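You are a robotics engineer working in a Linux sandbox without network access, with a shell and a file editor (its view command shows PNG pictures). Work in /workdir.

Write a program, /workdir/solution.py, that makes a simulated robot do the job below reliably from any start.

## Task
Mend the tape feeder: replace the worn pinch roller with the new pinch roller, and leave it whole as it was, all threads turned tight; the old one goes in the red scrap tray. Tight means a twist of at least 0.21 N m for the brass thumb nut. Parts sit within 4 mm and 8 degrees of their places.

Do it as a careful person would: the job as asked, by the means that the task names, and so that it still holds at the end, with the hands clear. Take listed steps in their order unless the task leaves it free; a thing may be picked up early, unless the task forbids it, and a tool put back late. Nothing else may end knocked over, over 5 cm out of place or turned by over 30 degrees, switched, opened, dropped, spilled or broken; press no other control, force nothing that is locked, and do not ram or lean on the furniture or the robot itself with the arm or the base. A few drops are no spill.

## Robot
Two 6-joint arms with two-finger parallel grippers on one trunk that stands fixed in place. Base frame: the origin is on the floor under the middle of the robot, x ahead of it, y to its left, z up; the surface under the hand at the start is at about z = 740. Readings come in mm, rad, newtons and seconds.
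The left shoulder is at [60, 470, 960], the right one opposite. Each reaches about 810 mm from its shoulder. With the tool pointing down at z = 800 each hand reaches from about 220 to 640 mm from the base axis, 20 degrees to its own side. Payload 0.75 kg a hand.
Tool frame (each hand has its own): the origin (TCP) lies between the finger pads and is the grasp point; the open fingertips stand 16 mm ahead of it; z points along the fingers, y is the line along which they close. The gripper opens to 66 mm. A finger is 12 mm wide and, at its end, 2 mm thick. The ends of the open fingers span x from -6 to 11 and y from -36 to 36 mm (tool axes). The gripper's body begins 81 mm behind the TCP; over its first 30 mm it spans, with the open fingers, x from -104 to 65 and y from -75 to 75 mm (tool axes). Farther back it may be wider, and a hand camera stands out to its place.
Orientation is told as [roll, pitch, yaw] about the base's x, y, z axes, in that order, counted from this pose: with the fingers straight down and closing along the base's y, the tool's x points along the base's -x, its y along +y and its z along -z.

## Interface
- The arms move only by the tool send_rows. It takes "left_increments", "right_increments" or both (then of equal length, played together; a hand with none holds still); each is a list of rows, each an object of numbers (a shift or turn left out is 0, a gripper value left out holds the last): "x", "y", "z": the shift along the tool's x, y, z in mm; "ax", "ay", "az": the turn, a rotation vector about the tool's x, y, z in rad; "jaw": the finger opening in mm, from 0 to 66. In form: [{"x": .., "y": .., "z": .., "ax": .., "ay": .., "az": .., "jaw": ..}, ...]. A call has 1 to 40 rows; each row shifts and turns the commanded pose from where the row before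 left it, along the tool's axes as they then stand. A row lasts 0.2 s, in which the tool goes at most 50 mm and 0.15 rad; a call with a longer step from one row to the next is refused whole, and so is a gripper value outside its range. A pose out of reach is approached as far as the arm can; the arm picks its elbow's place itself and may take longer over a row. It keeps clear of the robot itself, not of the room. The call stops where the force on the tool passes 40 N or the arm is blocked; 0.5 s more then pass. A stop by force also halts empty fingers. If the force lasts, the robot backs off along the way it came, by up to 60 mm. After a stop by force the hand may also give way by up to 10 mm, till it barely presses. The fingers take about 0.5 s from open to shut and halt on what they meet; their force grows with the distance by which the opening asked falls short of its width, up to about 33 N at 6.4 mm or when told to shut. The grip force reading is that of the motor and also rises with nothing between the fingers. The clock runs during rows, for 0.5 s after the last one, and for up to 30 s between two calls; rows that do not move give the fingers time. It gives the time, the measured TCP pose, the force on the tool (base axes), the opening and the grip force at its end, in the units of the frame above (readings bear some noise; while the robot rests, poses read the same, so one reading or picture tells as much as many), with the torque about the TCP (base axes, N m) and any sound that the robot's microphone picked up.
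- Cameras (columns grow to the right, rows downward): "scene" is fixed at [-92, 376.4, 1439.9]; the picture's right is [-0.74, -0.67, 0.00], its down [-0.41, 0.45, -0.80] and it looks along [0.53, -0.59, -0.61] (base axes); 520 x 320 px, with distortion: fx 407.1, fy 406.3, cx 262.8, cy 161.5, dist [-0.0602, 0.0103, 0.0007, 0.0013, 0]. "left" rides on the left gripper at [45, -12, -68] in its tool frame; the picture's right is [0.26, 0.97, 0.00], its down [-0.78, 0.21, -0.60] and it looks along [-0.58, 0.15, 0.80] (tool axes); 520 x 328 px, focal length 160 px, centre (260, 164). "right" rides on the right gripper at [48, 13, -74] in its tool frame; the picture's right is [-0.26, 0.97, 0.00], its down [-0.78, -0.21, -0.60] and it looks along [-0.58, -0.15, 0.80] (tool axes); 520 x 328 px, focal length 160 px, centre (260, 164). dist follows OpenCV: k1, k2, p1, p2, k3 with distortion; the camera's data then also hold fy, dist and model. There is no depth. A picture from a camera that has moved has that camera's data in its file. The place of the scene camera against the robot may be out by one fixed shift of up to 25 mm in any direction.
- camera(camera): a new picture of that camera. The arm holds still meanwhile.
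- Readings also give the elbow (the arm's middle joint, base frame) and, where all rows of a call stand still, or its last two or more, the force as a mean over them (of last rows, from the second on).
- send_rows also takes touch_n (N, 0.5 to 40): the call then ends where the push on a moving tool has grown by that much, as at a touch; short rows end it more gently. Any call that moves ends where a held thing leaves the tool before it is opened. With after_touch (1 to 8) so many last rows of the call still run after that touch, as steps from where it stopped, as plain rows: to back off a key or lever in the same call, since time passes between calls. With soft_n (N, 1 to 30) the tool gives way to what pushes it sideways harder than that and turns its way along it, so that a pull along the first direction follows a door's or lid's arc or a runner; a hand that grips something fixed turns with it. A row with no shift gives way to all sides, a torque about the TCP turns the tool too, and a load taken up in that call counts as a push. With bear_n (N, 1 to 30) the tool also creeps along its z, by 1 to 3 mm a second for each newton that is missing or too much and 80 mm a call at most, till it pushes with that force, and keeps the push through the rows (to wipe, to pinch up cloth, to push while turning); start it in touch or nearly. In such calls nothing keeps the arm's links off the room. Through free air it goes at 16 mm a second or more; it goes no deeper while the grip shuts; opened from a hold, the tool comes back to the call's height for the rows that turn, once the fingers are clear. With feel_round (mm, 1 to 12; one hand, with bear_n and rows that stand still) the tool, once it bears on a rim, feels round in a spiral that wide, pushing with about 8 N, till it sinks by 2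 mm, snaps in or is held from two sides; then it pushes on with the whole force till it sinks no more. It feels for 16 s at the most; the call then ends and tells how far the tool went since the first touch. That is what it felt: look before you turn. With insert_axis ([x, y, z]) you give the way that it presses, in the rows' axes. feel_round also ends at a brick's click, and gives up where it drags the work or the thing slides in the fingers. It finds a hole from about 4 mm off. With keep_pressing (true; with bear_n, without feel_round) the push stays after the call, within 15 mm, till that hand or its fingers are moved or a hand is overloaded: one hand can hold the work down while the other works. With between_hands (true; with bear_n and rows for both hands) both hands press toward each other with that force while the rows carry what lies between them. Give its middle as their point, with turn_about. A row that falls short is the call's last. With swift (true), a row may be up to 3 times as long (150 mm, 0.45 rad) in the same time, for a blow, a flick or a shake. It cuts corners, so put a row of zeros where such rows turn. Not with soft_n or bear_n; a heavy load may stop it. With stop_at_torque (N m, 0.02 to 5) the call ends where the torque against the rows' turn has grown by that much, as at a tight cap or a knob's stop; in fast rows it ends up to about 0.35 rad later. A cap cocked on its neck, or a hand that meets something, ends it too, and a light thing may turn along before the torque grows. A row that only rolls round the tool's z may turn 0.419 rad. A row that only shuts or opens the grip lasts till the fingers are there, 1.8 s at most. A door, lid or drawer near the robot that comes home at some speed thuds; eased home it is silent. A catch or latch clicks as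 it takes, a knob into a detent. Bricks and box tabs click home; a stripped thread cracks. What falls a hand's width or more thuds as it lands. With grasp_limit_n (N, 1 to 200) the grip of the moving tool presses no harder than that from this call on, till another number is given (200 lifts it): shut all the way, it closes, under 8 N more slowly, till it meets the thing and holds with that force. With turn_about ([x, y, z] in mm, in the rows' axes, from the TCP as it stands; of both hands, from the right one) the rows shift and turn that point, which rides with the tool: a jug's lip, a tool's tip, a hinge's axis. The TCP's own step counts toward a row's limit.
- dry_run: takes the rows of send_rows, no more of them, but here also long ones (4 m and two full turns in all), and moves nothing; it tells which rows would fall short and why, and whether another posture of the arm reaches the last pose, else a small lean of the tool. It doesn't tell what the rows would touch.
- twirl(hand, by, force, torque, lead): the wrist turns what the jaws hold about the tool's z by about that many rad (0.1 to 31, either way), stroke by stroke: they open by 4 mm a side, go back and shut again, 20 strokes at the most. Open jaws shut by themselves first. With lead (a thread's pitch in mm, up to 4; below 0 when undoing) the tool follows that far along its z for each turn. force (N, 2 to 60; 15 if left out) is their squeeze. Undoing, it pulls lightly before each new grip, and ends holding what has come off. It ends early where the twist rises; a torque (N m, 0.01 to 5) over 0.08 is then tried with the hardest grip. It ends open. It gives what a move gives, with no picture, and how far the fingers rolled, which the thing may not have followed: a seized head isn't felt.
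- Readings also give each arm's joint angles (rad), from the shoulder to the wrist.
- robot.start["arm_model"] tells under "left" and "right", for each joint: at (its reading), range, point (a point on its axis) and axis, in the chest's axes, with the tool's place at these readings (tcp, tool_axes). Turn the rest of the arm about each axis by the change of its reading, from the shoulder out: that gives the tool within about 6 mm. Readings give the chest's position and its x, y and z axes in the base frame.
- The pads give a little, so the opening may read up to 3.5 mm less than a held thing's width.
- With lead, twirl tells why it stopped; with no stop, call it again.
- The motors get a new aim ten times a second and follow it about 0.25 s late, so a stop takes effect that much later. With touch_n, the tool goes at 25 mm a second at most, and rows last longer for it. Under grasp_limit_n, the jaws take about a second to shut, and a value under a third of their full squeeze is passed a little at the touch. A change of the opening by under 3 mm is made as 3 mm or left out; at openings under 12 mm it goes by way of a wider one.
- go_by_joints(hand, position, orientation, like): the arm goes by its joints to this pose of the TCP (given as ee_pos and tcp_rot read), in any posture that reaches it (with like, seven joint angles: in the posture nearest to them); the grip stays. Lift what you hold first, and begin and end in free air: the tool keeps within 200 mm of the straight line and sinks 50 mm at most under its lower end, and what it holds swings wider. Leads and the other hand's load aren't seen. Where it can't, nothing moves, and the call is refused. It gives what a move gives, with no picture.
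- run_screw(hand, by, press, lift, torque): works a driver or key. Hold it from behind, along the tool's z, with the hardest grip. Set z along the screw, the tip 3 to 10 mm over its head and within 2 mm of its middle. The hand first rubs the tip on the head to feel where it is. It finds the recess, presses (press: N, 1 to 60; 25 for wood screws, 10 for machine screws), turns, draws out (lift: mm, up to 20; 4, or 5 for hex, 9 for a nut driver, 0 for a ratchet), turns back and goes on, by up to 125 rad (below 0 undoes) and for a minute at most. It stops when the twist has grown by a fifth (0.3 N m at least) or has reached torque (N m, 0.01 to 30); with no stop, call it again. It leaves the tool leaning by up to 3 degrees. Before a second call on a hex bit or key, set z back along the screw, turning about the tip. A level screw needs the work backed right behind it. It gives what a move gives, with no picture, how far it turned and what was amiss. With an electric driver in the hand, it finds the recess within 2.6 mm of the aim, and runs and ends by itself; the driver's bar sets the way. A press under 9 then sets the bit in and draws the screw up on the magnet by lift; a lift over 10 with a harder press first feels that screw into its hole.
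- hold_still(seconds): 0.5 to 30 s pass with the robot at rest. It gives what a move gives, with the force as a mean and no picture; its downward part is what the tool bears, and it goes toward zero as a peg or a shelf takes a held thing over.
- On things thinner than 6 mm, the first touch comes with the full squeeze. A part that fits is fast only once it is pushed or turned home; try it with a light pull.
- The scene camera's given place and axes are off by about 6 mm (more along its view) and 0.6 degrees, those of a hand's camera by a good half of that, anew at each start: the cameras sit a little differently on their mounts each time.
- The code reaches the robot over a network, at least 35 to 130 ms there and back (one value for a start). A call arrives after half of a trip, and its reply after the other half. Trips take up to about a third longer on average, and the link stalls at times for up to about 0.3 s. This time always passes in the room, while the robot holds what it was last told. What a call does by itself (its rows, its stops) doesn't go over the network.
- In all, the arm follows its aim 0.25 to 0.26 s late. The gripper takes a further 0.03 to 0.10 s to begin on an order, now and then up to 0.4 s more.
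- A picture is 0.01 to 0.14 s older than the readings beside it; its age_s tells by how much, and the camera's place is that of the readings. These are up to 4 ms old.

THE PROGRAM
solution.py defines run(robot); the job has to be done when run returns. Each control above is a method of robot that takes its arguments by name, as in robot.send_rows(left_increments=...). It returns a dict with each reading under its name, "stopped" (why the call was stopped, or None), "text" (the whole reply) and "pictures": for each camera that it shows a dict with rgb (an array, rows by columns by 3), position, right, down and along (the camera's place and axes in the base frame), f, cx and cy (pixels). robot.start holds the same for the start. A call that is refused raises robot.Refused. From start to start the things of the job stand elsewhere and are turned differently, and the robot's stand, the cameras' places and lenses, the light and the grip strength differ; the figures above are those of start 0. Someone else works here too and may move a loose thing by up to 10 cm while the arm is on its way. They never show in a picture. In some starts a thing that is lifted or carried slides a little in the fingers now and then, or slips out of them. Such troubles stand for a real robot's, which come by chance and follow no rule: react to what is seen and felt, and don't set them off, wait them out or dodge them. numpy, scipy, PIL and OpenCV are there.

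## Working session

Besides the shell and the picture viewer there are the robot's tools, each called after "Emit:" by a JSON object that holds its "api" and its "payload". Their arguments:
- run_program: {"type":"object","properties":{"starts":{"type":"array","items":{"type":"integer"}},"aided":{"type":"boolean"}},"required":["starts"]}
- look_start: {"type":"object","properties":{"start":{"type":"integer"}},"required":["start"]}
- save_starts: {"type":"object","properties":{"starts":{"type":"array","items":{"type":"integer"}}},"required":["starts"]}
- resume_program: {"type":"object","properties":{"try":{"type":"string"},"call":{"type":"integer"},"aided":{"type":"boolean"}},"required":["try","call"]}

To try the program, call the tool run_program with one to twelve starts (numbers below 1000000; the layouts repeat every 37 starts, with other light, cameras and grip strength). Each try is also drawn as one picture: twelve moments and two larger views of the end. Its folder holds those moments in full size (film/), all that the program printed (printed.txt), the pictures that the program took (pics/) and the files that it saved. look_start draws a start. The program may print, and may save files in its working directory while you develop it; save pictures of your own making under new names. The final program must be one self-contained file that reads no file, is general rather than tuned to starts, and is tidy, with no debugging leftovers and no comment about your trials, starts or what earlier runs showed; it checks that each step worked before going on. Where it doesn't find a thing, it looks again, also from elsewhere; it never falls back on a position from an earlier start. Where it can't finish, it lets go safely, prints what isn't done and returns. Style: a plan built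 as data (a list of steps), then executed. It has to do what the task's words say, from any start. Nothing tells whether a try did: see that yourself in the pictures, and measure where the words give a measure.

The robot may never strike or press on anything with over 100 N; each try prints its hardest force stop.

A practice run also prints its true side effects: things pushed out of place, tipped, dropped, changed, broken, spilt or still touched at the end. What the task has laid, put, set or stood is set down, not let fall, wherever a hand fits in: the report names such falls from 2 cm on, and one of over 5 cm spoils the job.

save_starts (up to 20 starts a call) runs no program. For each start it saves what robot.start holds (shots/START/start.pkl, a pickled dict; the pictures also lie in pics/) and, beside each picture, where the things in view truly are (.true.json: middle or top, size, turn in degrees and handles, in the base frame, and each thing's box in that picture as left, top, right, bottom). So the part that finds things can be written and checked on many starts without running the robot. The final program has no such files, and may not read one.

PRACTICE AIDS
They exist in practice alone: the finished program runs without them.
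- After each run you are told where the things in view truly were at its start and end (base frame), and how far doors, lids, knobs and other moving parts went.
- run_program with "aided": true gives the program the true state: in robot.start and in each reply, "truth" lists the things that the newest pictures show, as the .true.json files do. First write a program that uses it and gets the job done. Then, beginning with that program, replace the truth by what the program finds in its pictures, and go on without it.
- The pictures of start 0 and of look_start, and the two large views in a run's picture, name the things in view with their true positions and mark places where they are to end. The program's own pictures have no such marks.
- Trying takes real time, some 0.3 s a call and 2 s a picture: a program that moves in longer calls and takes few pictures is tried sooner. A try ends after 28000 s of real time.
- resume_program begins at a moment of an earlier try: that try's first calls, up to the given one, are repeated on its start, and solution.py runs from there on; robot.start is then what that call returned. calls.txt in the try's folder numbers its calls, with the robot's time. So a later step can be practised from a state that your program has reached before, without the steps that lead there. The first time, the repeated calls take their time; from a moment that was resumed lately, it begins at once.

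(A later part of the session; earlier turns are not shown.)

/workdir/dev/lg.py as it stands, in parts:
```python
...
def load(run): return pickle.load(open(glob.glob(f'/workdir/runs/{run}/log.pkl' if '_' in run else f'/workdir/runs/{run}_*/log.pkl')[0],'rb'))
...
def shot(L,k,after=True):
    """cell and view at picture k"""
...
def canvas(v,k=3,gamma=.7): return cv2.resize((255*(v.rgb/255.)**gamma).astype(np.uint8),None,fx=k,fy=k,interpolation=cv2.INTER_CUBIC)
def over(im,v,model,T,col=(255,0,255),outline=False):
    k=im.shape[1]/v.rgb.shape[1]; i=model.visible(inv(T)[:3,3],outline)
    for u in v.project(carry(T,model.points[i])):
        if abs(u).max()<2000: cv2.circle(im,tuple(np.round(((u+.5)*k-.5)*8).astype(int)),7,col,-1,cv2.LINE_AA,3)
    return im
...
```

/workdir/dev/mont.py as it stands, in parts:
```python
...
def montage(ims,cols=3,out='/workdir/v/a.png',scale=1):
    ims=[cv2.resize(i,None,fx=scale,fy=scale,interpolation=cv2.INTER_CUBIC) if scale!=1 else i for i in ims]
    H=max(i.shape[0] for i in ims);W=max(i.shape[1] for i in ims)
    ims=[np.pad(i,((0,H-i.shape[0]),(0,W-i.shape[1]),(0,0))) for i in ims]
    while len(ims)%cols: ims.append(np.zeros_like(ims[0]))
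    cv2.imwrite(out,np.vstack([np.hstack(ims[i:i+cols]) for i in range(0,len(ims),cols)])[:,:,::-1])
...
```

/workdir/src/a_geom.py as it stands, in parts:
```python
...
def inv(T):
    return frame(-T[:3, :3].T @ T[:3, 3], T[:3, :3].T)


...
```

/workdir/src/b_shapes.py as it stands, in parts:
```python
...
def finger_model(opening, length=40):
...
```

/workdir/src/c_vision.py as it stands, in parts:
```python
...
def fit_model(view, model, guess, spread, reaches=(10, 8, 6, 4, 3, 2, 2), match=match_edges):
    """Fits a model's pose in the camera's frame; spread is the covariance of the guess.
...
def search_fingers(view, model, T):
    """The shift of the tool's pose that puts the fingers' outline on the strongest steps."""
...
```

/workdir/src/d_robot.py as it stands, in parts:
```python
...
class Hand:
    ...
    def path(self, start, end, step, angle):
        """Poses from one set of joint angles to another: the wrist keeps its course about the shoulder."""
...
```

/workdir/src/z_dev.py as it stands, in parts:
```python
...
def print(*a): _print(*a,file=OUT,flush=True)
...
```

View /workdir/v/layouts.png

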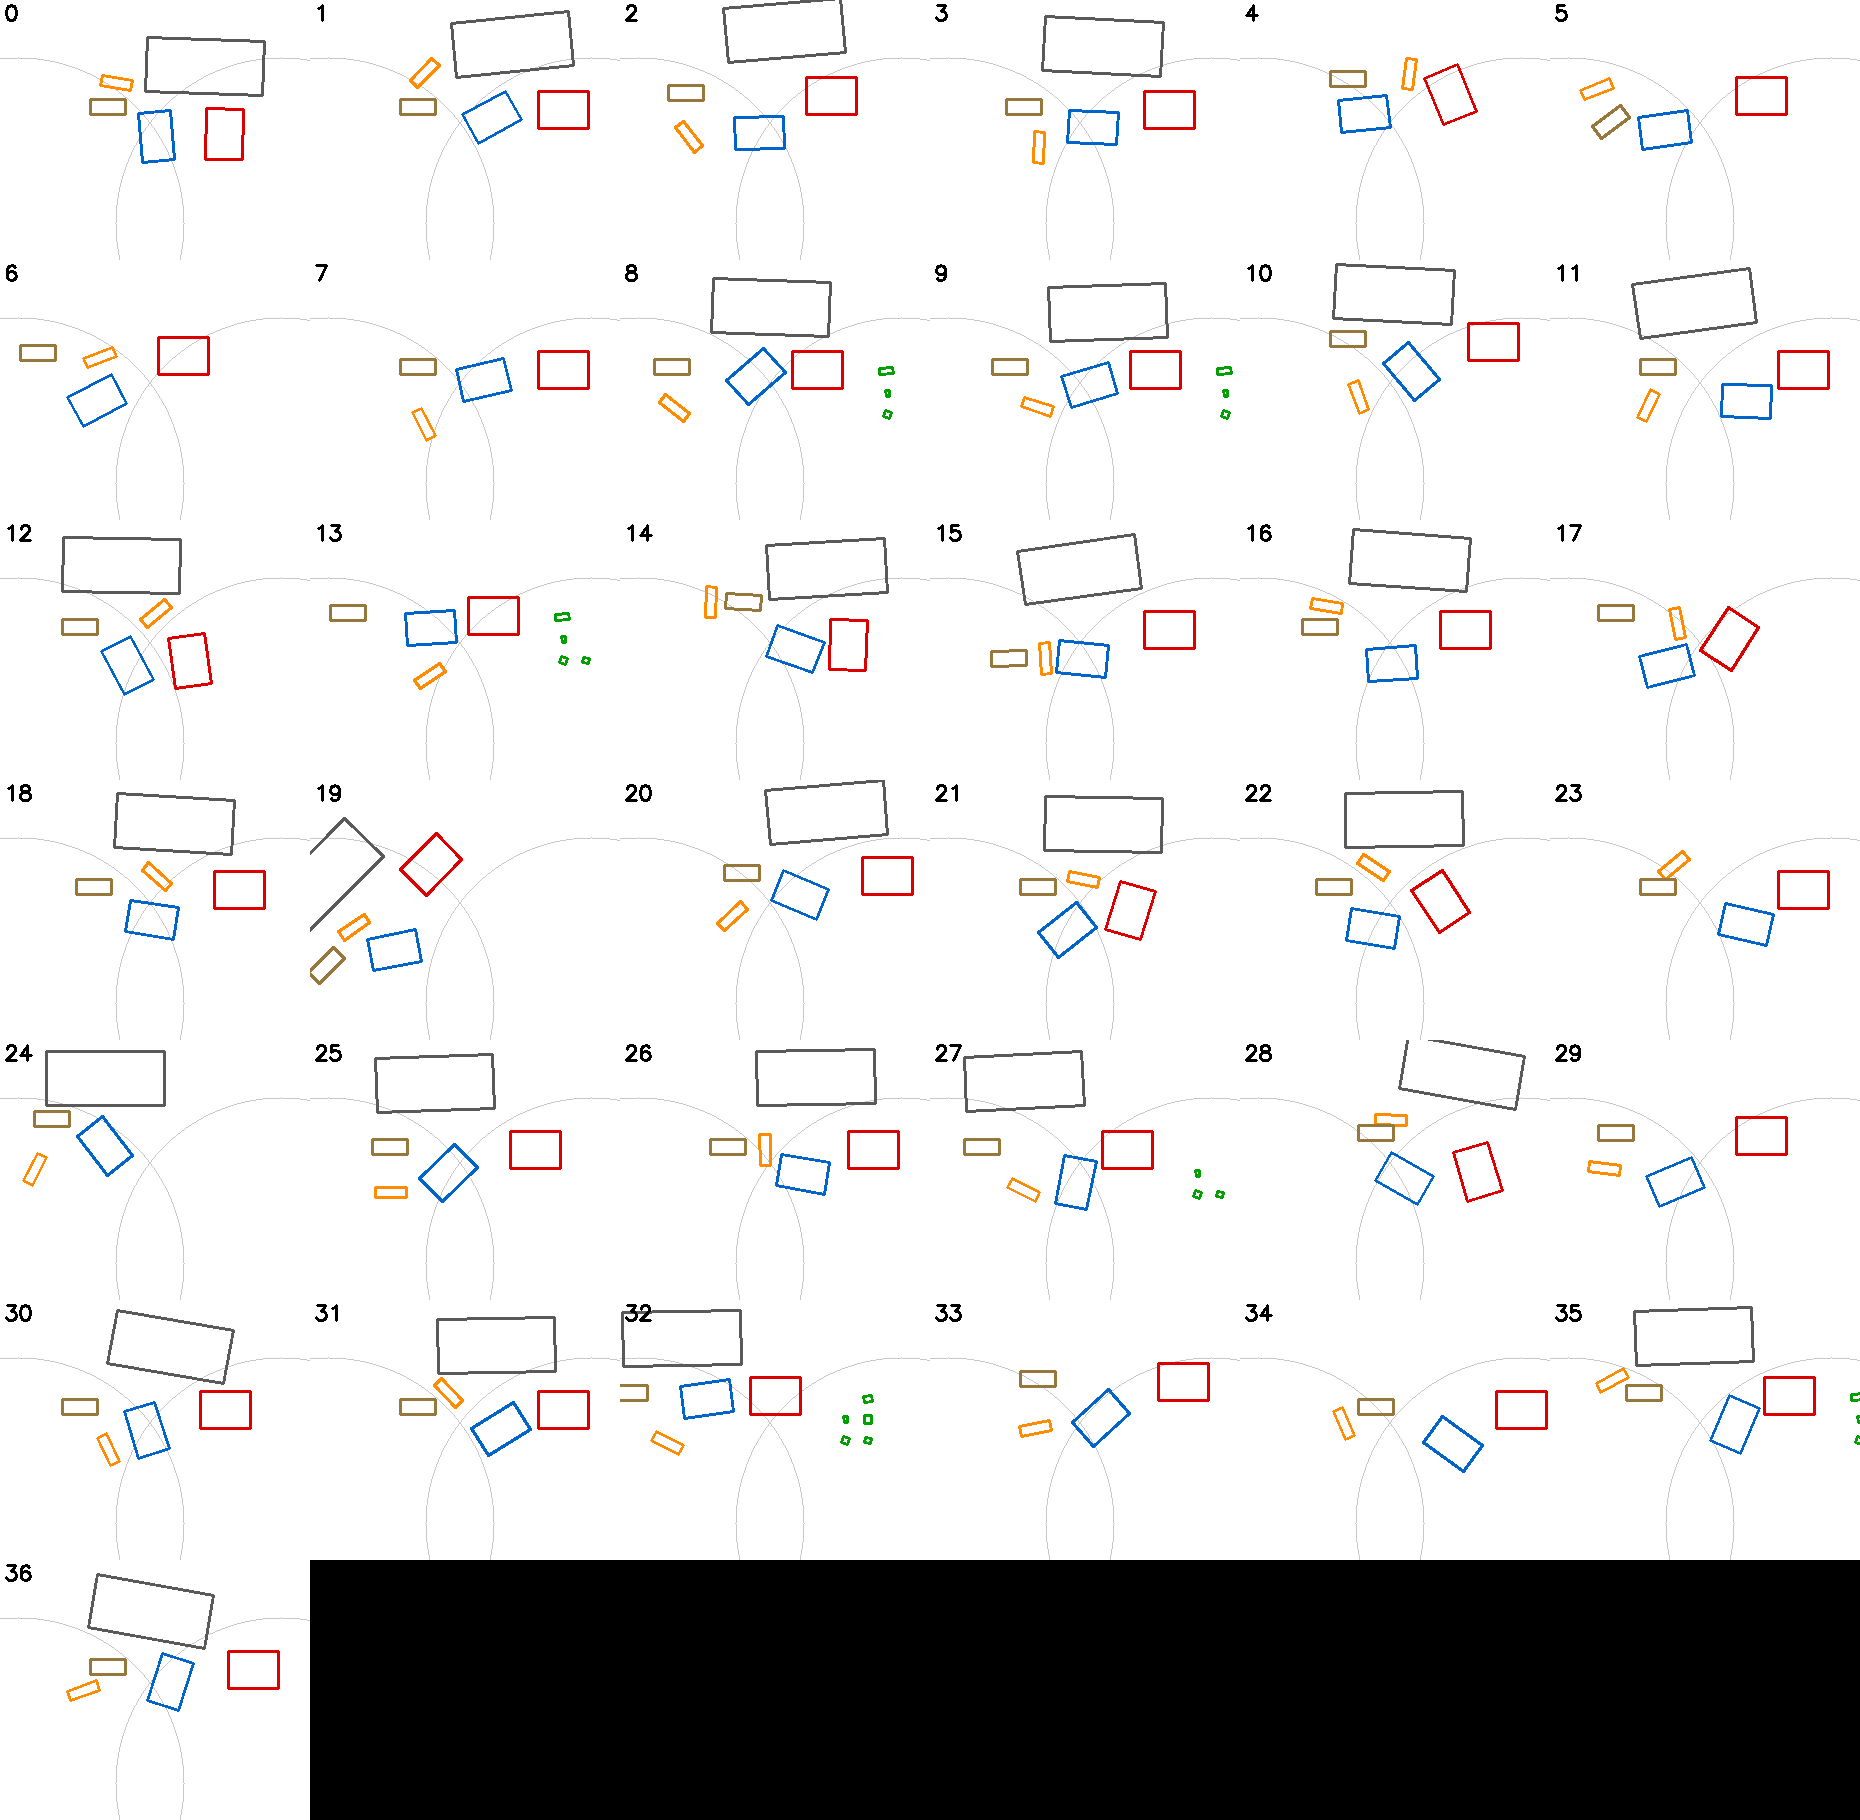

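View /workdir/v/a.png

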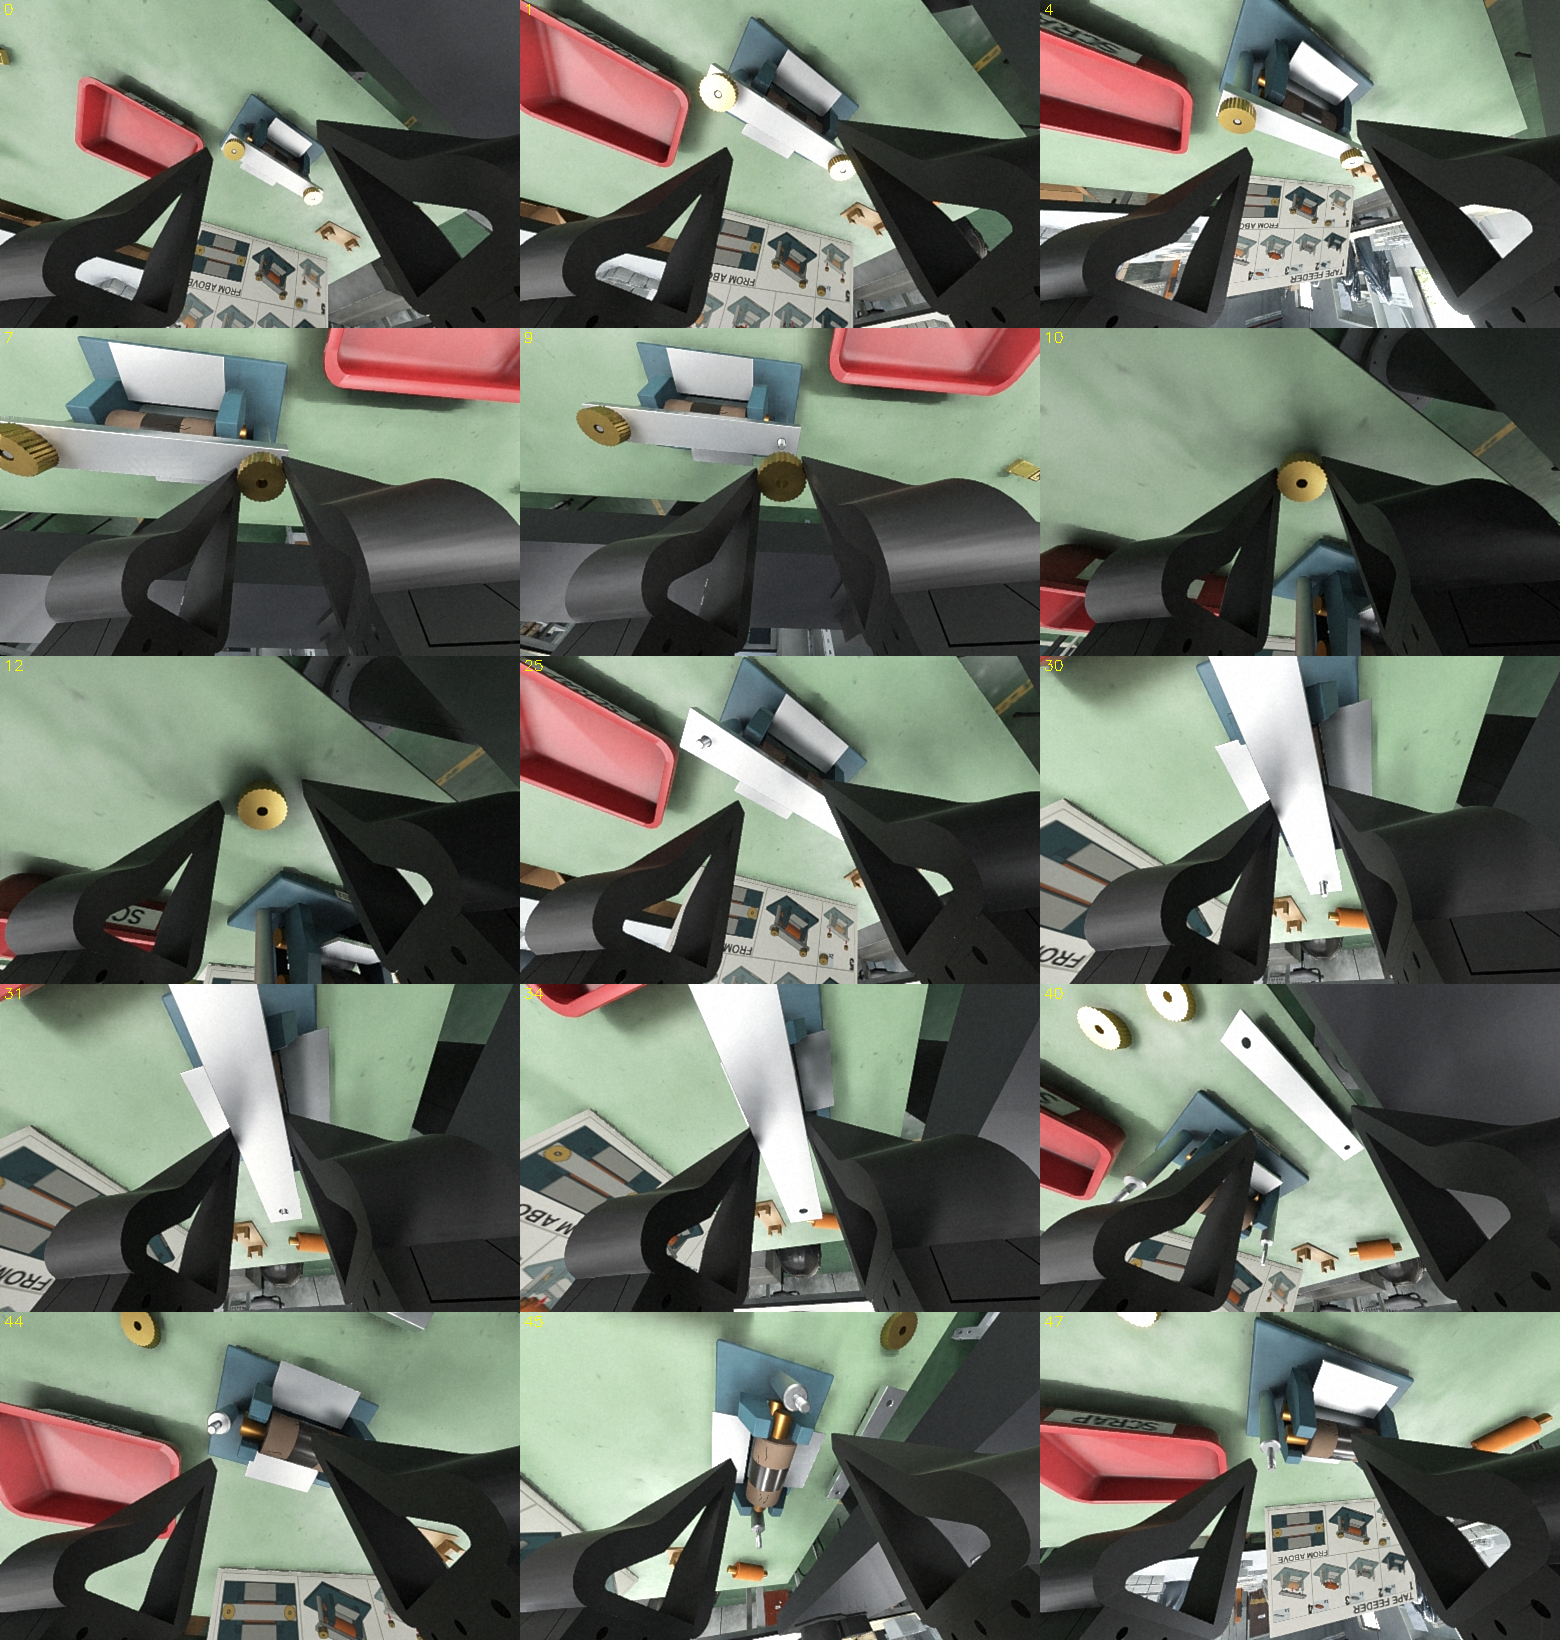

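```bash
cd /workdir && grep -h "\[call" runs/00[6-9]*/out.txt | cut -c1-420 | head -50; python3 - <<'E'
import sys; sys.path.insert(0,'dev')
from lg import *
L=load('009_start11')
print(L[0][2].keys()); 
for h in ('left','right'):
    m=L[0][2]['arm_model'][h]; print(m if h=='left' else '')
print(L[5][2]['text'])
E
grep -n "down\|open\|near\|lift\|ready" runs/009_start11/out.txt | head -40 | cut -c1-250
```

```text
  [call 34 twirl] None ['fingers rolled: -6.301', 'strokes: 8']
  [call 36 twirl] None ['fingers rolled: -6.301', 'strokes: 3']
  [call 38 twirl] None ['fingers rolled: -6.301', 'strokes: 3']
  [call 40 twirl] None ['fingers rolled: -6.301', 'strokes: 3']
  [call 42 twirl] None ['fingers rolled: -6.301', 'strokes: 3']
  [call 44 twirl] None ['fingers rolled: -6.301', 'strokes: 3']
  [call 34 twirl] None ['fingers rolled: -8.919', 'strokes: 5']
  [call 36 twirl] None ['fingers rolled: -12.741', 'strokes: 6']
  [call 38 twirl] None ['fingers rolled: -12.392', 'strokes: 5']
  [call 40 twirl] None ['fingers rolled: -9.425', 'strokes: 5']
  [call 44 go_by_joints] None []
  [call 166 send_rows] stopped in row 11 (right hand): the force on the tool passed its limit at 55 N (the readings are from after the stop); the commanded pose is now the measured one ['stops so far: 1, the hardest at 55 N', 'stopped in row 11 (right hand): the force on the tool passed its limit at 55 N (the readings are from after the stop); the commanded pose is now the measured one']
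  [call 184 send_rows] None ["right hand out of reach, approached as far as the arm can: row 19 (row 19: the arm would meet the robot's body; short by 5.0 mm and 0.017 rad)", 'stops so far: 1, the hardest at 55 N']
  [call 189 send_rows] None ["right hand out of reach, approached as far as the arm can: row 27 (row 27: the arm would meet the robot's body; short by 3.0 mm and 0.017 rad)", 'stops so far: 1, the hardest at 55 N']
  [call 199 send_rows] None ['right hand out of reach, approached as far as the arm can: row 5 (row 5: joint 5 at its end (1 is at the shoulder); short by 3.0 mm and 0.017 rad)', 'stops so far: 1, the hardest at 55 N']
  [call 201 send_rows] None ['right hand out of reach, approached as far as the arm can: row 1 (row 1: joint 5 at its end (1 is at the shoulder); short by 26.0 mm and 0.087 rad)', 'stops so far: 1, the hardest at 55 N']
  [call 203 send_rows] None ['right hand out of reach, approached as far as the arm can: row 1 (row 1: joint 5 at its end (1 is at the shoulder); short by 14.0 mm and 0.122 rad)', 'stops so far: 1, the hardest at 55 N']
  [call 205 send_rows] None ['right hand out of reach, approached as far as the arm can: row 1 (row 1: joint 5 at its end (1 is at the shoulder); short by 17.0 mm and 0.07 rad)', 'stops so far: 1, the hardest at 55 N']
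  [call 207 send_rows] None ['right hand out of reach, approached as far as the arm can: row 1 (row 1: joint 5 at its end (1 is at the shoulder); short by 15.0 mm and 0.105 rad)', 'stops so far: 1, the hardest at 55 N']
  [call 208 send_rows] None ['right hand out of reach, approached as far as the arm can: row 1 (row 1: joint 5 at its end (1 is at the shoulder); short by 12.0 mm and 0.105 rad)', 'stops so far: 1, the hardest at 55 N']
  [call 210 send_rows] None ['right hand out of reach, approached as far as the arm can: row 1 (row 1: joint 5 at its end (1 is at the shoulder); short by 33.0 mm and 0.105 rad)', 'stops so far: 1, the hardest at 55 N']
  [call 212 send_rows] None ['right hand out of reach, approached as far as the arm can: row 1 (row 1: joint 5 at its end (1 is at the shoulder); short by 23.0 mm and 0.122 rad)', 'stops so far: 1, the hardest at 55 N']
  [call 214 send_rows] None ['right hand out of reach, approached as far as the arm can: row 4 (row 4: joint 5 at its end (1 is at the shoulder); short by 20.0 mm and 0.052 rad)', 'stops so far: 1, the hardest at 55 N']
  [call 216 send_rows] None ['right hand out of reach, approached as far as the arm can: row 1 (row 1: joint 5 at its end (1 is at the shoulder); short by 32.0 mm and 0.122 rad)', 'stops so far: 1, the hardest at 55 N']
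  [call 217 send_rows] None ['right hand out of reach, approached as far as the arm can: row 1 (row 1: joint 5 at its end (1 is at the shoulder); short by 10.0 mm and 0.035 rad)', 'stops so far: 1, the hardest at 55 N']
  [call 218 send_rows] None ['right hand out of reach, approached as far as the arm can: row 1 (row 1: joint 5 at its end (1 is at the shoulder); short by 7.0 mm and 0.035 rad)', 'stops so far: 1, the hardest at 55 N']
  [call 220 send_rows] None ['right hand out of reach, approached as far as the arm can: row 7 (row 7: joint 5 at its end (1 is at the shoulder); short by 13.0 mm and 0.052 rad)', 'stops so far: 1, the hardest at 55 N']
  [call 20 send_rows] stopped in row 5 (left hand): the held thing left the tool; the commanded pose is now the measured one ['stopped in row 5 (left hand): the held thing left the tool; the commanded pose is now the measured one']
  [call 88 send_rows] stopped in row 8 (left hand): the force on the tool passed its limit at 43 N (the readings are from after the stop); the commanded pose is now the measured one ['stops so far: 1, the hardest at 43 N', 'stopped in row 8 (left hand): the force on the tool passed its limit at 43 N (the readings are from after the stop); the commanded pose is now the measured one']
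  [call 90 send_rows] stopped in row 21 (left hand): the force on the tool passed its limit at 50 N (the readings are from after the stop); the commanded pose is now the measured one ['stops so far: 2, the hardest at 50 N', 'stopped in row 21 (left hand): the force on the tool passed its limit at 50 N (the readings are from after the stop); the commanded pose is now the measured one']
dict_keys(['stopped', 'text', 't', 'left_ee_pos', 'left_tcp_rot', 'left_wrist_force', 'left_ft_torque', 'left_opening', 'left_grasp_force', 'left_joint angles', 'left_elbow', 'right_ee_pos', 'right_tcp_rot', 'right_wrist_force', 'right_ft_torque', 'right_opening', 'right_grasp_force', 'right_joint angles', 'right_elbow', 'chest position', 'chest axes', 'truth', 'pictures', 'arm_model'])
{'at': [1.00636, 0.86917, 0.0, 0.39095, 0.00017, 1.89787, 1.00479], 'range': [[-3.05433, 3.05433], [-1.81514, 1.22173], [0.0, 0.0], [0.03491, 3.10669], [-3.05433, 3.05433], [-1.8326, 2.19911], [-3.05433, 3.05433]], 'point': [[60.0, 470.0, -48.1], [60.0, 470.0, 0.0], [60.0, 470.0, 0.0], [203.1, 243.9, 148.2], [305.0, 83.0, 209.3], [355.9, 2.6, 239.9], [355.0, 4.0, 135.2]], 'axis': [[0.0, 0.0, -1.0], [0.8449, 0.5349, 0.0], [0.0, 0.0, 0.0], [0.8449, 0.5349, 0.0], [-0.5093, 0.8044, -0.3058], [0.845, 0.5348, -0.0002], [0.009, -0.0137, 0.9999]], 'slides': [False, False, False, False, False, False, False], 'tcp': [354.2, 5.3, 40.2], 'tool_axes': [[-1.0, 0.0009, 0.0082], [0.001, 0.9999, 0.0137], [-0.0082, 0.0137, -0.9999]]}

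t: 10.0
left_ee_pos: [296.5, 402.4, 1031.2]
left_tcp_rot: [-0.019, -0.024, -0.281]
left_wrist_force: [4.1, -1.7, 0.1]
left_ft_torque: [-0.07, -0.12, 0.04]
left_opening: 66.1
left_grasp_force: 0.1
left_joint angles: [0.262, -0.384, 0.0, 2.054, 0.021, 1.449, -0.021]
left_elbow: [5.1, 485.0, 1260.0]
right_ee_pos: [340.2, -181.3, 913.5]
right_tcp_rot: [-0.025, 0.002, 0.791]
right_wrist_force: [-4.8, -6.2, 0.2]
right_ft_torque: [-0.1, 0.18, 0.04]
right_opening: 66.1
right_grasp_force: 0.0
right_joint angles: [0.813, 0.241, 0.0, 1.756, -0.026, 1.148, 0.033]
right_elbow: [149.0, -376.0, 1236.9]
right joints allow a turn about the tool's z of: [2.967, -2.967]
chest position: [-0.1, -0.1, 960.0]
chest axes: [[1.0, 0.0, 0.0], [0.0, 1.0, 0.0], [0.0, 0.0, 1.0]]
21:ready True t 29.8 inF [ 69.6   0.3 115.8] miss [0.3 0.4 0.3] [-0.   0.3  0.3] lag [  3   7  14  -4 -11  12] q6 2.83 F [1.6, 1.5, 3.6] [-0.08, 0.2, -0.04] jaw 44.1 0.2
22:ready True t 41.2 inF [ 69.7   0.4 116.9] miss [0.4 0.3 0.5] [-0.1 -0.1  0.1] lag [ -4 -27  14   4  -6   7] q6 2.84 F [3.4, 3.9, -1.5] [-0.03, -0.04, 0.03] jaw 40.0 0.0
23:ready True t 50.8 inF [ 69.8  -0.5 116.6] miss [-0.5  0.3 -0.7] [-0.1  0.3  0.1] lag [ 4  4 -3 -8  2 12] q6 2.83 F [-5.2, -5.1, -0.2] [0.16, -0.1, 0.0] jaw 40.3 0.0
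24:ready True t 62.4 inF [ 69.9   0.7 117.5] miss [ 0.7  0.1 -0.7] [ 0.2  0.1 -0.7] lag [ 0  5 14 -4 -4  7] q6 2.84 F [-0.4, 1.5, 3.2] [-0.06, 0.06, 0.03] jaw 39.7 0.1
25:ready True t 72.8 inF [ 70.1  -0.3 119.8] miss [-0.3 -0.1  0.7] [-0.1  0.1 -0.2] lag [  2 -26  -3  -1   2   7] q6 2.84 F [-1.9, -2.1, -4.3] [0.15, -0.23, 0.06] jaw 40.0 0.1
26:ready True t 81.6 inF [ 70.2  -0.7 120. ] miss [-0.7 -0.1  0. ] [-0.2  0.1 -0.2] lag [ -2   6  14   0 -11   6] q6 2.84 F [1.5, 1.5, 3.7] [-0.16, 0.18, 0.0] jaw 40.3 0.1
27:ready True t 91.1 inF [ 70.4  -0.1 120. ] miss [-0.2 -0.4 -0.9] [-0.3  0.2 -0.2] lag [ -2 -32  -1   2   0   7] q6 2.84 F [-0.8, 0.2, -4.5] [0.1, -0.24, 0.04] jaw 39.7 0.0
31:lift t 96.4 inF [ 69.9   0.1 130.3] miss [ 0.3 -0.2 -0.7] [ 0.  -0.   0.5] lag [ -1 -32  -3  -3   5   3] q6 -2.75 F [-0.7, 0.7, -5.8] [0.16, -0.19, -0.02] jaw 27.0 33.3
37:near t 106.0 inF [ 135.9 -104.8   22.5] miss [1.1 1.6 1.3] [ 0.4 -0.2 -0.6] lag [ 4 10 -1 -7 -8  9] q6 0.04 F [-3.2, -3.9, 3.2] [-0.17, 0.22, -0.05] jaw 27.0 33.1
40:down t 107.9 inF [ 136.8 -104.5   18. ] miss [ 1.4  0.7 -0.2] [ 0.3 -0.5 -0. ] lag [  4  22  12   1 -14   8] q6 0.04 F [-2.0, -2.5, 23.6] [-0.27, 0.27, 0.0] jaw 27.0 33.2
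43:open t 110.3 inF [ 136.9 -104.4   18. ] miss [ 1.5  0.6 -0.2] [ 0.1 -0.5 -0. ] lag [  2  22  13   9 -16  -2] q6 0.05 F [-0.4, -1.4, -0.4] [0.09, -0.08, -0.01] jaw 49.9 0.0
54:ready True t 127.2 inF [-69.6   0.3 115.3] miss [ 0.3 -0.4 -0.2] [ 0.1  0.1 -0.4] lag [ -2 -32   0   2  -7   2] q6 2.84 F [0.9, 2.3, -2.6] [-0.19, 0.15, 0.03] jaw 43.8 0.0
55:ready True t 140.3 inF [-70.    0.5 117. ] miss [ 0.5 -0.   0.6] [ 0.   0.  -0.2] lag [ -1 -34  10  -1   2   3] q6 2.84 F [5.2, 6.4, -2.9] [0.21, -0.14, -0.03] jaw 40.3 0.1
56:ready True t 151.3 inF [-70.7   0.3 117.7] miss [0.3 0.7 0.4] [ 0.3 -0.1 -0.2] lag [ -3 -32  -6   3   8   1] q6 2.84 F [1.6, 2.4, -2.8] [0.0, 0.04, -0.03] jaw 39.7 0.1
57:ready True t 160.4 inF [-69.6   0.5 117.5] miss [ 0.5 -0.4 -0.7] [ 0.   0.1 -0.3] lag [ 3  6  9  2 -5  5] q6 2.84 F [1.3, 1.5, 3.5] [-0.17, 0.16, -0.01] jaw 40.0 0.1
58:ready True t 170.1 inF [-69.7  -0.7 119.5] miss [-0.7 -0.2  0.4] [ 0.1 -0.   0.1] lag [ -4 -30 -11   3  10   7] q6 2.84 F [0.2, 1.2, -4.0] [0.11, -0.09, -0.01] jaw 40.3 0.1
59:ready True t 178.8 inF [-69.7   0.2 119. ] miss [ 0.2 -0.3 -1. ] [-0.2  0.2 -0.3] lag [ -2   2  13   3 -10   3] q6 2.84 F [0.7, 0.3, 2.5] [-0.12, 0.1, 0.06] jaw 39.7 0.1
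60:ready True t 189.5 inF [-69.6  -0.1 119.9] miss [-0.1 -0.4 -1. ] [-0.   0.2 -0. ] lag [ -2 -36  11   2  -8   5] q6 2.84 F [5.3, 6.5, -1.5] [-0.13, 0.04, -0.01] jaw 40.0 0.1
64:lift t 194.8 inF [-69.7   0.4 129.3] miss [ 0.8 -0.3 -1. ] [-0.3  0.1  0.6] lag [ -2 -41  -3   2   1   0] q6 -2.76 F [-1.5, -0.2, -6.1] [0.23, -0.12, 0.0] jaw 26.1 33.2
70:near t 204.9 inF [163.4 -42.7  21.8] miss [2.2 1.5 0.6] [ 0.4 -0.6  0.2] lag [  3   5  12 -10   1  18] q6 0.03 F [1.7, 2.2, 3.2] [-0.13, 0.21, 0.0] jaw 26.1 32.9
73:down t 206.4 inF [163.8 -43.4  18.1] miss [ 1.4  1.1 -0.1] [ 0.1 -0.6  0. ] lag [-1 19 11  0 -7  1] q6 0.05 F [-2.2, -1.5, 18.1] [0.04, 0.19, -0.04] jaw 26.1 33.4
76:open t 208.8 inF [163.7 -43.5  18.4] miss [1.3 1.3 0.2] [ 0.1 -0.4  0. ] lag [  0  19  12  -5 -10   6] q6 0.05 F [-1.9, -1.7, -1.1] [0.14, -0.2, 0.0] jaw 50.2 0.1
91:lift t 235.2 inF [ -0.1   0.3 108.5] miss [ 0.3  0.2 -0.5] [-0.1  0.2 -0.1] lag [  0 -33  -5   1   6   5] q6 -0.69 F [2.1, 3.0, -4.9] [-0.05, 0.01, 0.05] jaw 27.3 32.8
94:lift t 236.7 inF [  0.6  -0.8 115.1] miss [-0.8 -0.5 -1.9] [-0.3  0.2  0.1] lag [  2 -37  -6   3   5   6] q6 -0.69 F [0.2, -0.5, -6.5] [0.18, -0.18, 0.04] jaw 27.3 33.1
97:lift t 238.4 inF [ -0.   -0.4 127.4] miss [-0.4  0.2  0.4] [ 0.1 -0.1  0.2] lag [ -1 -33  -8   2   7   8] q6 -0.69 F [1.8, 1.4, -6.5] [0.12, -0.06, -0.02] jaw 27.3 33.3
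100:lift t 240.9 inF [  0.5  -0.1 159.6] miss [-0.1 -0.4 -1.4] [-0.1  0.1  0.2] lag [  0 -36  -8   3   7   9] q6 -0.69 F [-1.0, -0.6, -5.9] [0.17, -0.16, -0.02] jaw 27.3 32.7
104:near t 245.6 inF [   8.7 -129.6   27.8] miss [ 1.  -0.6 -1.2] [-0.1 -0.  -0.5] lag [ 9  6 -7 10 -5  0] q6 -0.44 F [-3.0, -6.2, 1.9] [-0.25, 0.08, 0.04] jaw 27.3 33.2
107:down t 247.6 inF [   9.3 -130.2   26.1] miss [ 0.4 -1.3  0.1] [-0.  -0.2  0.1] lag [  9  21   7  16 -14  -7] q6 -0.45 F [1.7, 2.1, 3.2] [-0.02, 0.1, -0.05] jaw 27.3 32.6
110:open t 249.5 inF [   9.1 -121.6   27.2] miss [ 9.  -1.3  1.2] [ 0.5 -0.9 -0.7] lag [ 28  22  13  25  -6 -10] q6 -0.44 F [12.4, 3.4, -4.7] [-0.39, 0.57, -0.01] jaw 58.3 0.0
130:lift t 335.0 inF [ 58.9  21.1 103.4] miss [ 19.4 -59.1  19.4] [ -1.6  16.4 -25.2] lag [ 246  -39  106 -195 -305 -125] q6 -0.57 F [-1.9, -2.0, -2.5] [-0.07, 0.24, 0.03] jaw 0.0 25.1
133:lift t 341.9 inF [ 59.1  25.8 116.6] miss [ 24.1 -59.4  17.6] [ -1.5  16.3 -25.1] lag [ 252  -59  122 -190 -305 -128] q6 -0.56 F [1.2, 0.2, -3.5] [-0.07, 0.25, 0.03] jaw 0.0 25.7
136:lift t 349.2 inF [ 60.8  38.4 158.2] miss [ 36.6 -61.6  14.2] [ -1.7  16.4 -25.1] lag [ 270 -103  173 -178 -317 -137] q6 -0.56 F [0.8, -0.4, -3.6] [-0.07, 0.24, -0.01] jaw 0.0 25.9
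141:near t 360.9 inF [ 264.8 -151.7  127.9] miss [-139.9   -5.4   98.9] [  1.4  24.7 -40.4] lag [ 140  479 -187 -203 -689 -475] q6 -0.88 F [-0.2, -0.3, 3.9] [0.05, 0.19, -0.04] jaw 0.0 25.4
145:down t 385.5 inF [ 247.8 -181.3  170.6] miss [-168.8   12.6  144.6] [  1.3  32.5 -55.1] lag [ 146  655 -181 -295 -959 -739] q6 -0.61 F [-1.0, 1.0, 3.1] [0.07, 0.23, 0.02] jaw 0.0 25.6
148:open t 386.8 inF [ 247.9 -181.2  170.3] miss [-168.7   12.5  144.3] [  1.2  32.5 -55.2] lag [ 145  654 -181 -294 -958 -741] q6 -0.61 F [0.9, -0.3, 2.8] [0.07, 0.07, -0.01] jaw 60.6 0.1
```

```bash
cd /workdir && cat runs/010_start11/out.txt | cut -c1-200 | head -60; cat src/x3.py; cat > dev/t10.py <<'E'
from lg import *
ims=[]
for run,k in (('009_start11',0),('009_start11',10),('009_start11',12),('009_start6',0),('009_start6',6),('009_start6',12)):
    L=load(run); cell,v=shot(L,k)
    m=finger_model(v.opening); g=inv(cell.calibration.mounts[v.hand]); T=search_fingers(v,m,g)
    T,sh,_=fit_model(v,m,T,np.diag([3,3,3,.004,.004,.004])**2,(3,2,2,2),match_fingers)
    print(run,k,v.hand,v.opening,sh,inv(T)[:3,3])
    im=canvas(v,1.8,.45); over(im,v,finger_model(v.opening,75),T,outline=True); ims.append(im)
montage(ims,cols=2)
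E
cd dev && python3 t10.py
```

```text
758 -550 ["222 robot's body", "246 robot's body", "246 robot's body", "264 robot's body", "264 robot's body"]
758 -400 ["228 robot's body", "246 robot's body", "246 robot's body", "264 robot's body", "264 robot's body"]
758 -250 ["228 robot's body", "240 robot's body", "234 robot's body", "216 robot's body", "240 robot's body"]
758 -100 ['330 he other arm', '330 he other arm', '330 he other arm', '330 he other arm', '330 he other arm']
758 50 ['312 he other arm', '312 he other arm', '312 he other arm', '312 he other arm', '312 he other arm']
850 -550 ["192 robot's body", "204 robot's body", "204 robot's body", "192 robot's body", "180 robot's body"]
850 -400 ["186 robot's body", "204 robot's body", "204 robot's body", "180 robot's body", "198 robot's body"]
850 -250 ["150 robot's body", "180 robot's body", "180 robot's body", "162 robot's body", '204 he shoulder)']
850 -100 ['330 he other arm', '330 he other arm', '330 he other arm', '330 he other arm', '330 he other arm']
850 50 ['312 he other arm', '312 he other arm', '312 he other arm', '312 he other arm', '312 he other arm']
920 -550 ["144 robot's body", "162 robot's body", "168 robot's body", '180 he shoulder)', "150 robot's body"]
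920 -400 ["144 robot's body", "168 robot's body", "162 robot's body", "150 robot's body", '174 he shoulder)']
920 -250 ['ok', 'ok', 'ok', 'ok', '210 he shoulder)']
920 -100 ['330 he other arm', '330 he other arm', '330 he other arm', '330 he other arm', '330 he other arm']
920 50 ['312 he other arm', '312 he other arm', '312 he other arm', '312 he other arm', '312 he other arm']
1020 -550 ['ok', 'ok', 'ok', '180 he shoulder)', 'ok']
1020 -400 ['ok', 'ok', 'ok', 'ok', '174 he shoulder)']
1020 -250 ['ok', 'ok', 'ok', 'ok', '210 he shoulder)']
1020 -100 ['330 he other arm', 'ok', 'ok', 'ok', '192 he shoulder)']
1020 50 ['312 he other arm', '312 he other arm', '312 he other arm', '312 he other arm', '312 he other arm']
right hand would fall short: row 1, 2, 3, 4, 5, 6, 7, 8, 9, 10, 11, 12, 13, 14, 15, 16, 17, 18, 19, 20, 21, 30, 31, 32, 33, 34, 35, 36, 37, 38, 39, 40 (row 1: the arm would meet the other arm; short b
import re
def experiment(cell):
    h=cell.hands['right']; h.move(tool_at(h,[350,-400,1000])); A=forward('right',h.aim)
    for z in (758,850,920,1020):
      for y in (-550,-400,-250,-100,50):
        o=[]
        for yaw in (0,1.57,-1.57,2.8,-2.8):
            x0=330 if y<0 else 300
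            B=tool_at(h,[x0,y,z],yaw); M=tool_at(h,[x0,y,1000],yaw/2); B1=tool_at(h,[x0,y,1000],yaw)
            moves=[to_vector(inv(A)@M),to_vector(inv(M)@B1),to_vector(inv(B1)@B)]+[np.r_[B[:3,:3].T@[-6,0,0],0,0,0]]*37
            r=cell.robot.robot.dry_run(right_increments=[dict(zip(("x", "y", "z", "ax", "ay", "az"), map(float, v))) for v in moves])
            m=re.search(r'row (\d+): ([^;]*)',r['text']); o.append('%d %s'%(x0-6*(int(m[1])-3),m[2][-12:]) if m else 'ok')
        print(z,y,o)
    print(r['text'])
009_start11 0 right 66.1 0.91351295 [ 49.11  11.83 -69.4 ]
009_start11 10 right 27.0 0.8758789 [ 49.11  11.83 -69.23]
009_start11 12 right 49.9 0.9789449 [ 48.97  11.83 -69.  ]
009_start6 0 left 66.0 0.7704222 [ 45.4  -15.19 -77.46]
009_start6 6 left 44.0 0.81750727 [ 45.56 -15.02 -77.72]
009_start6 12 left 48.0 0.73325133 [ 45.5  -15.25 -77.75]
```

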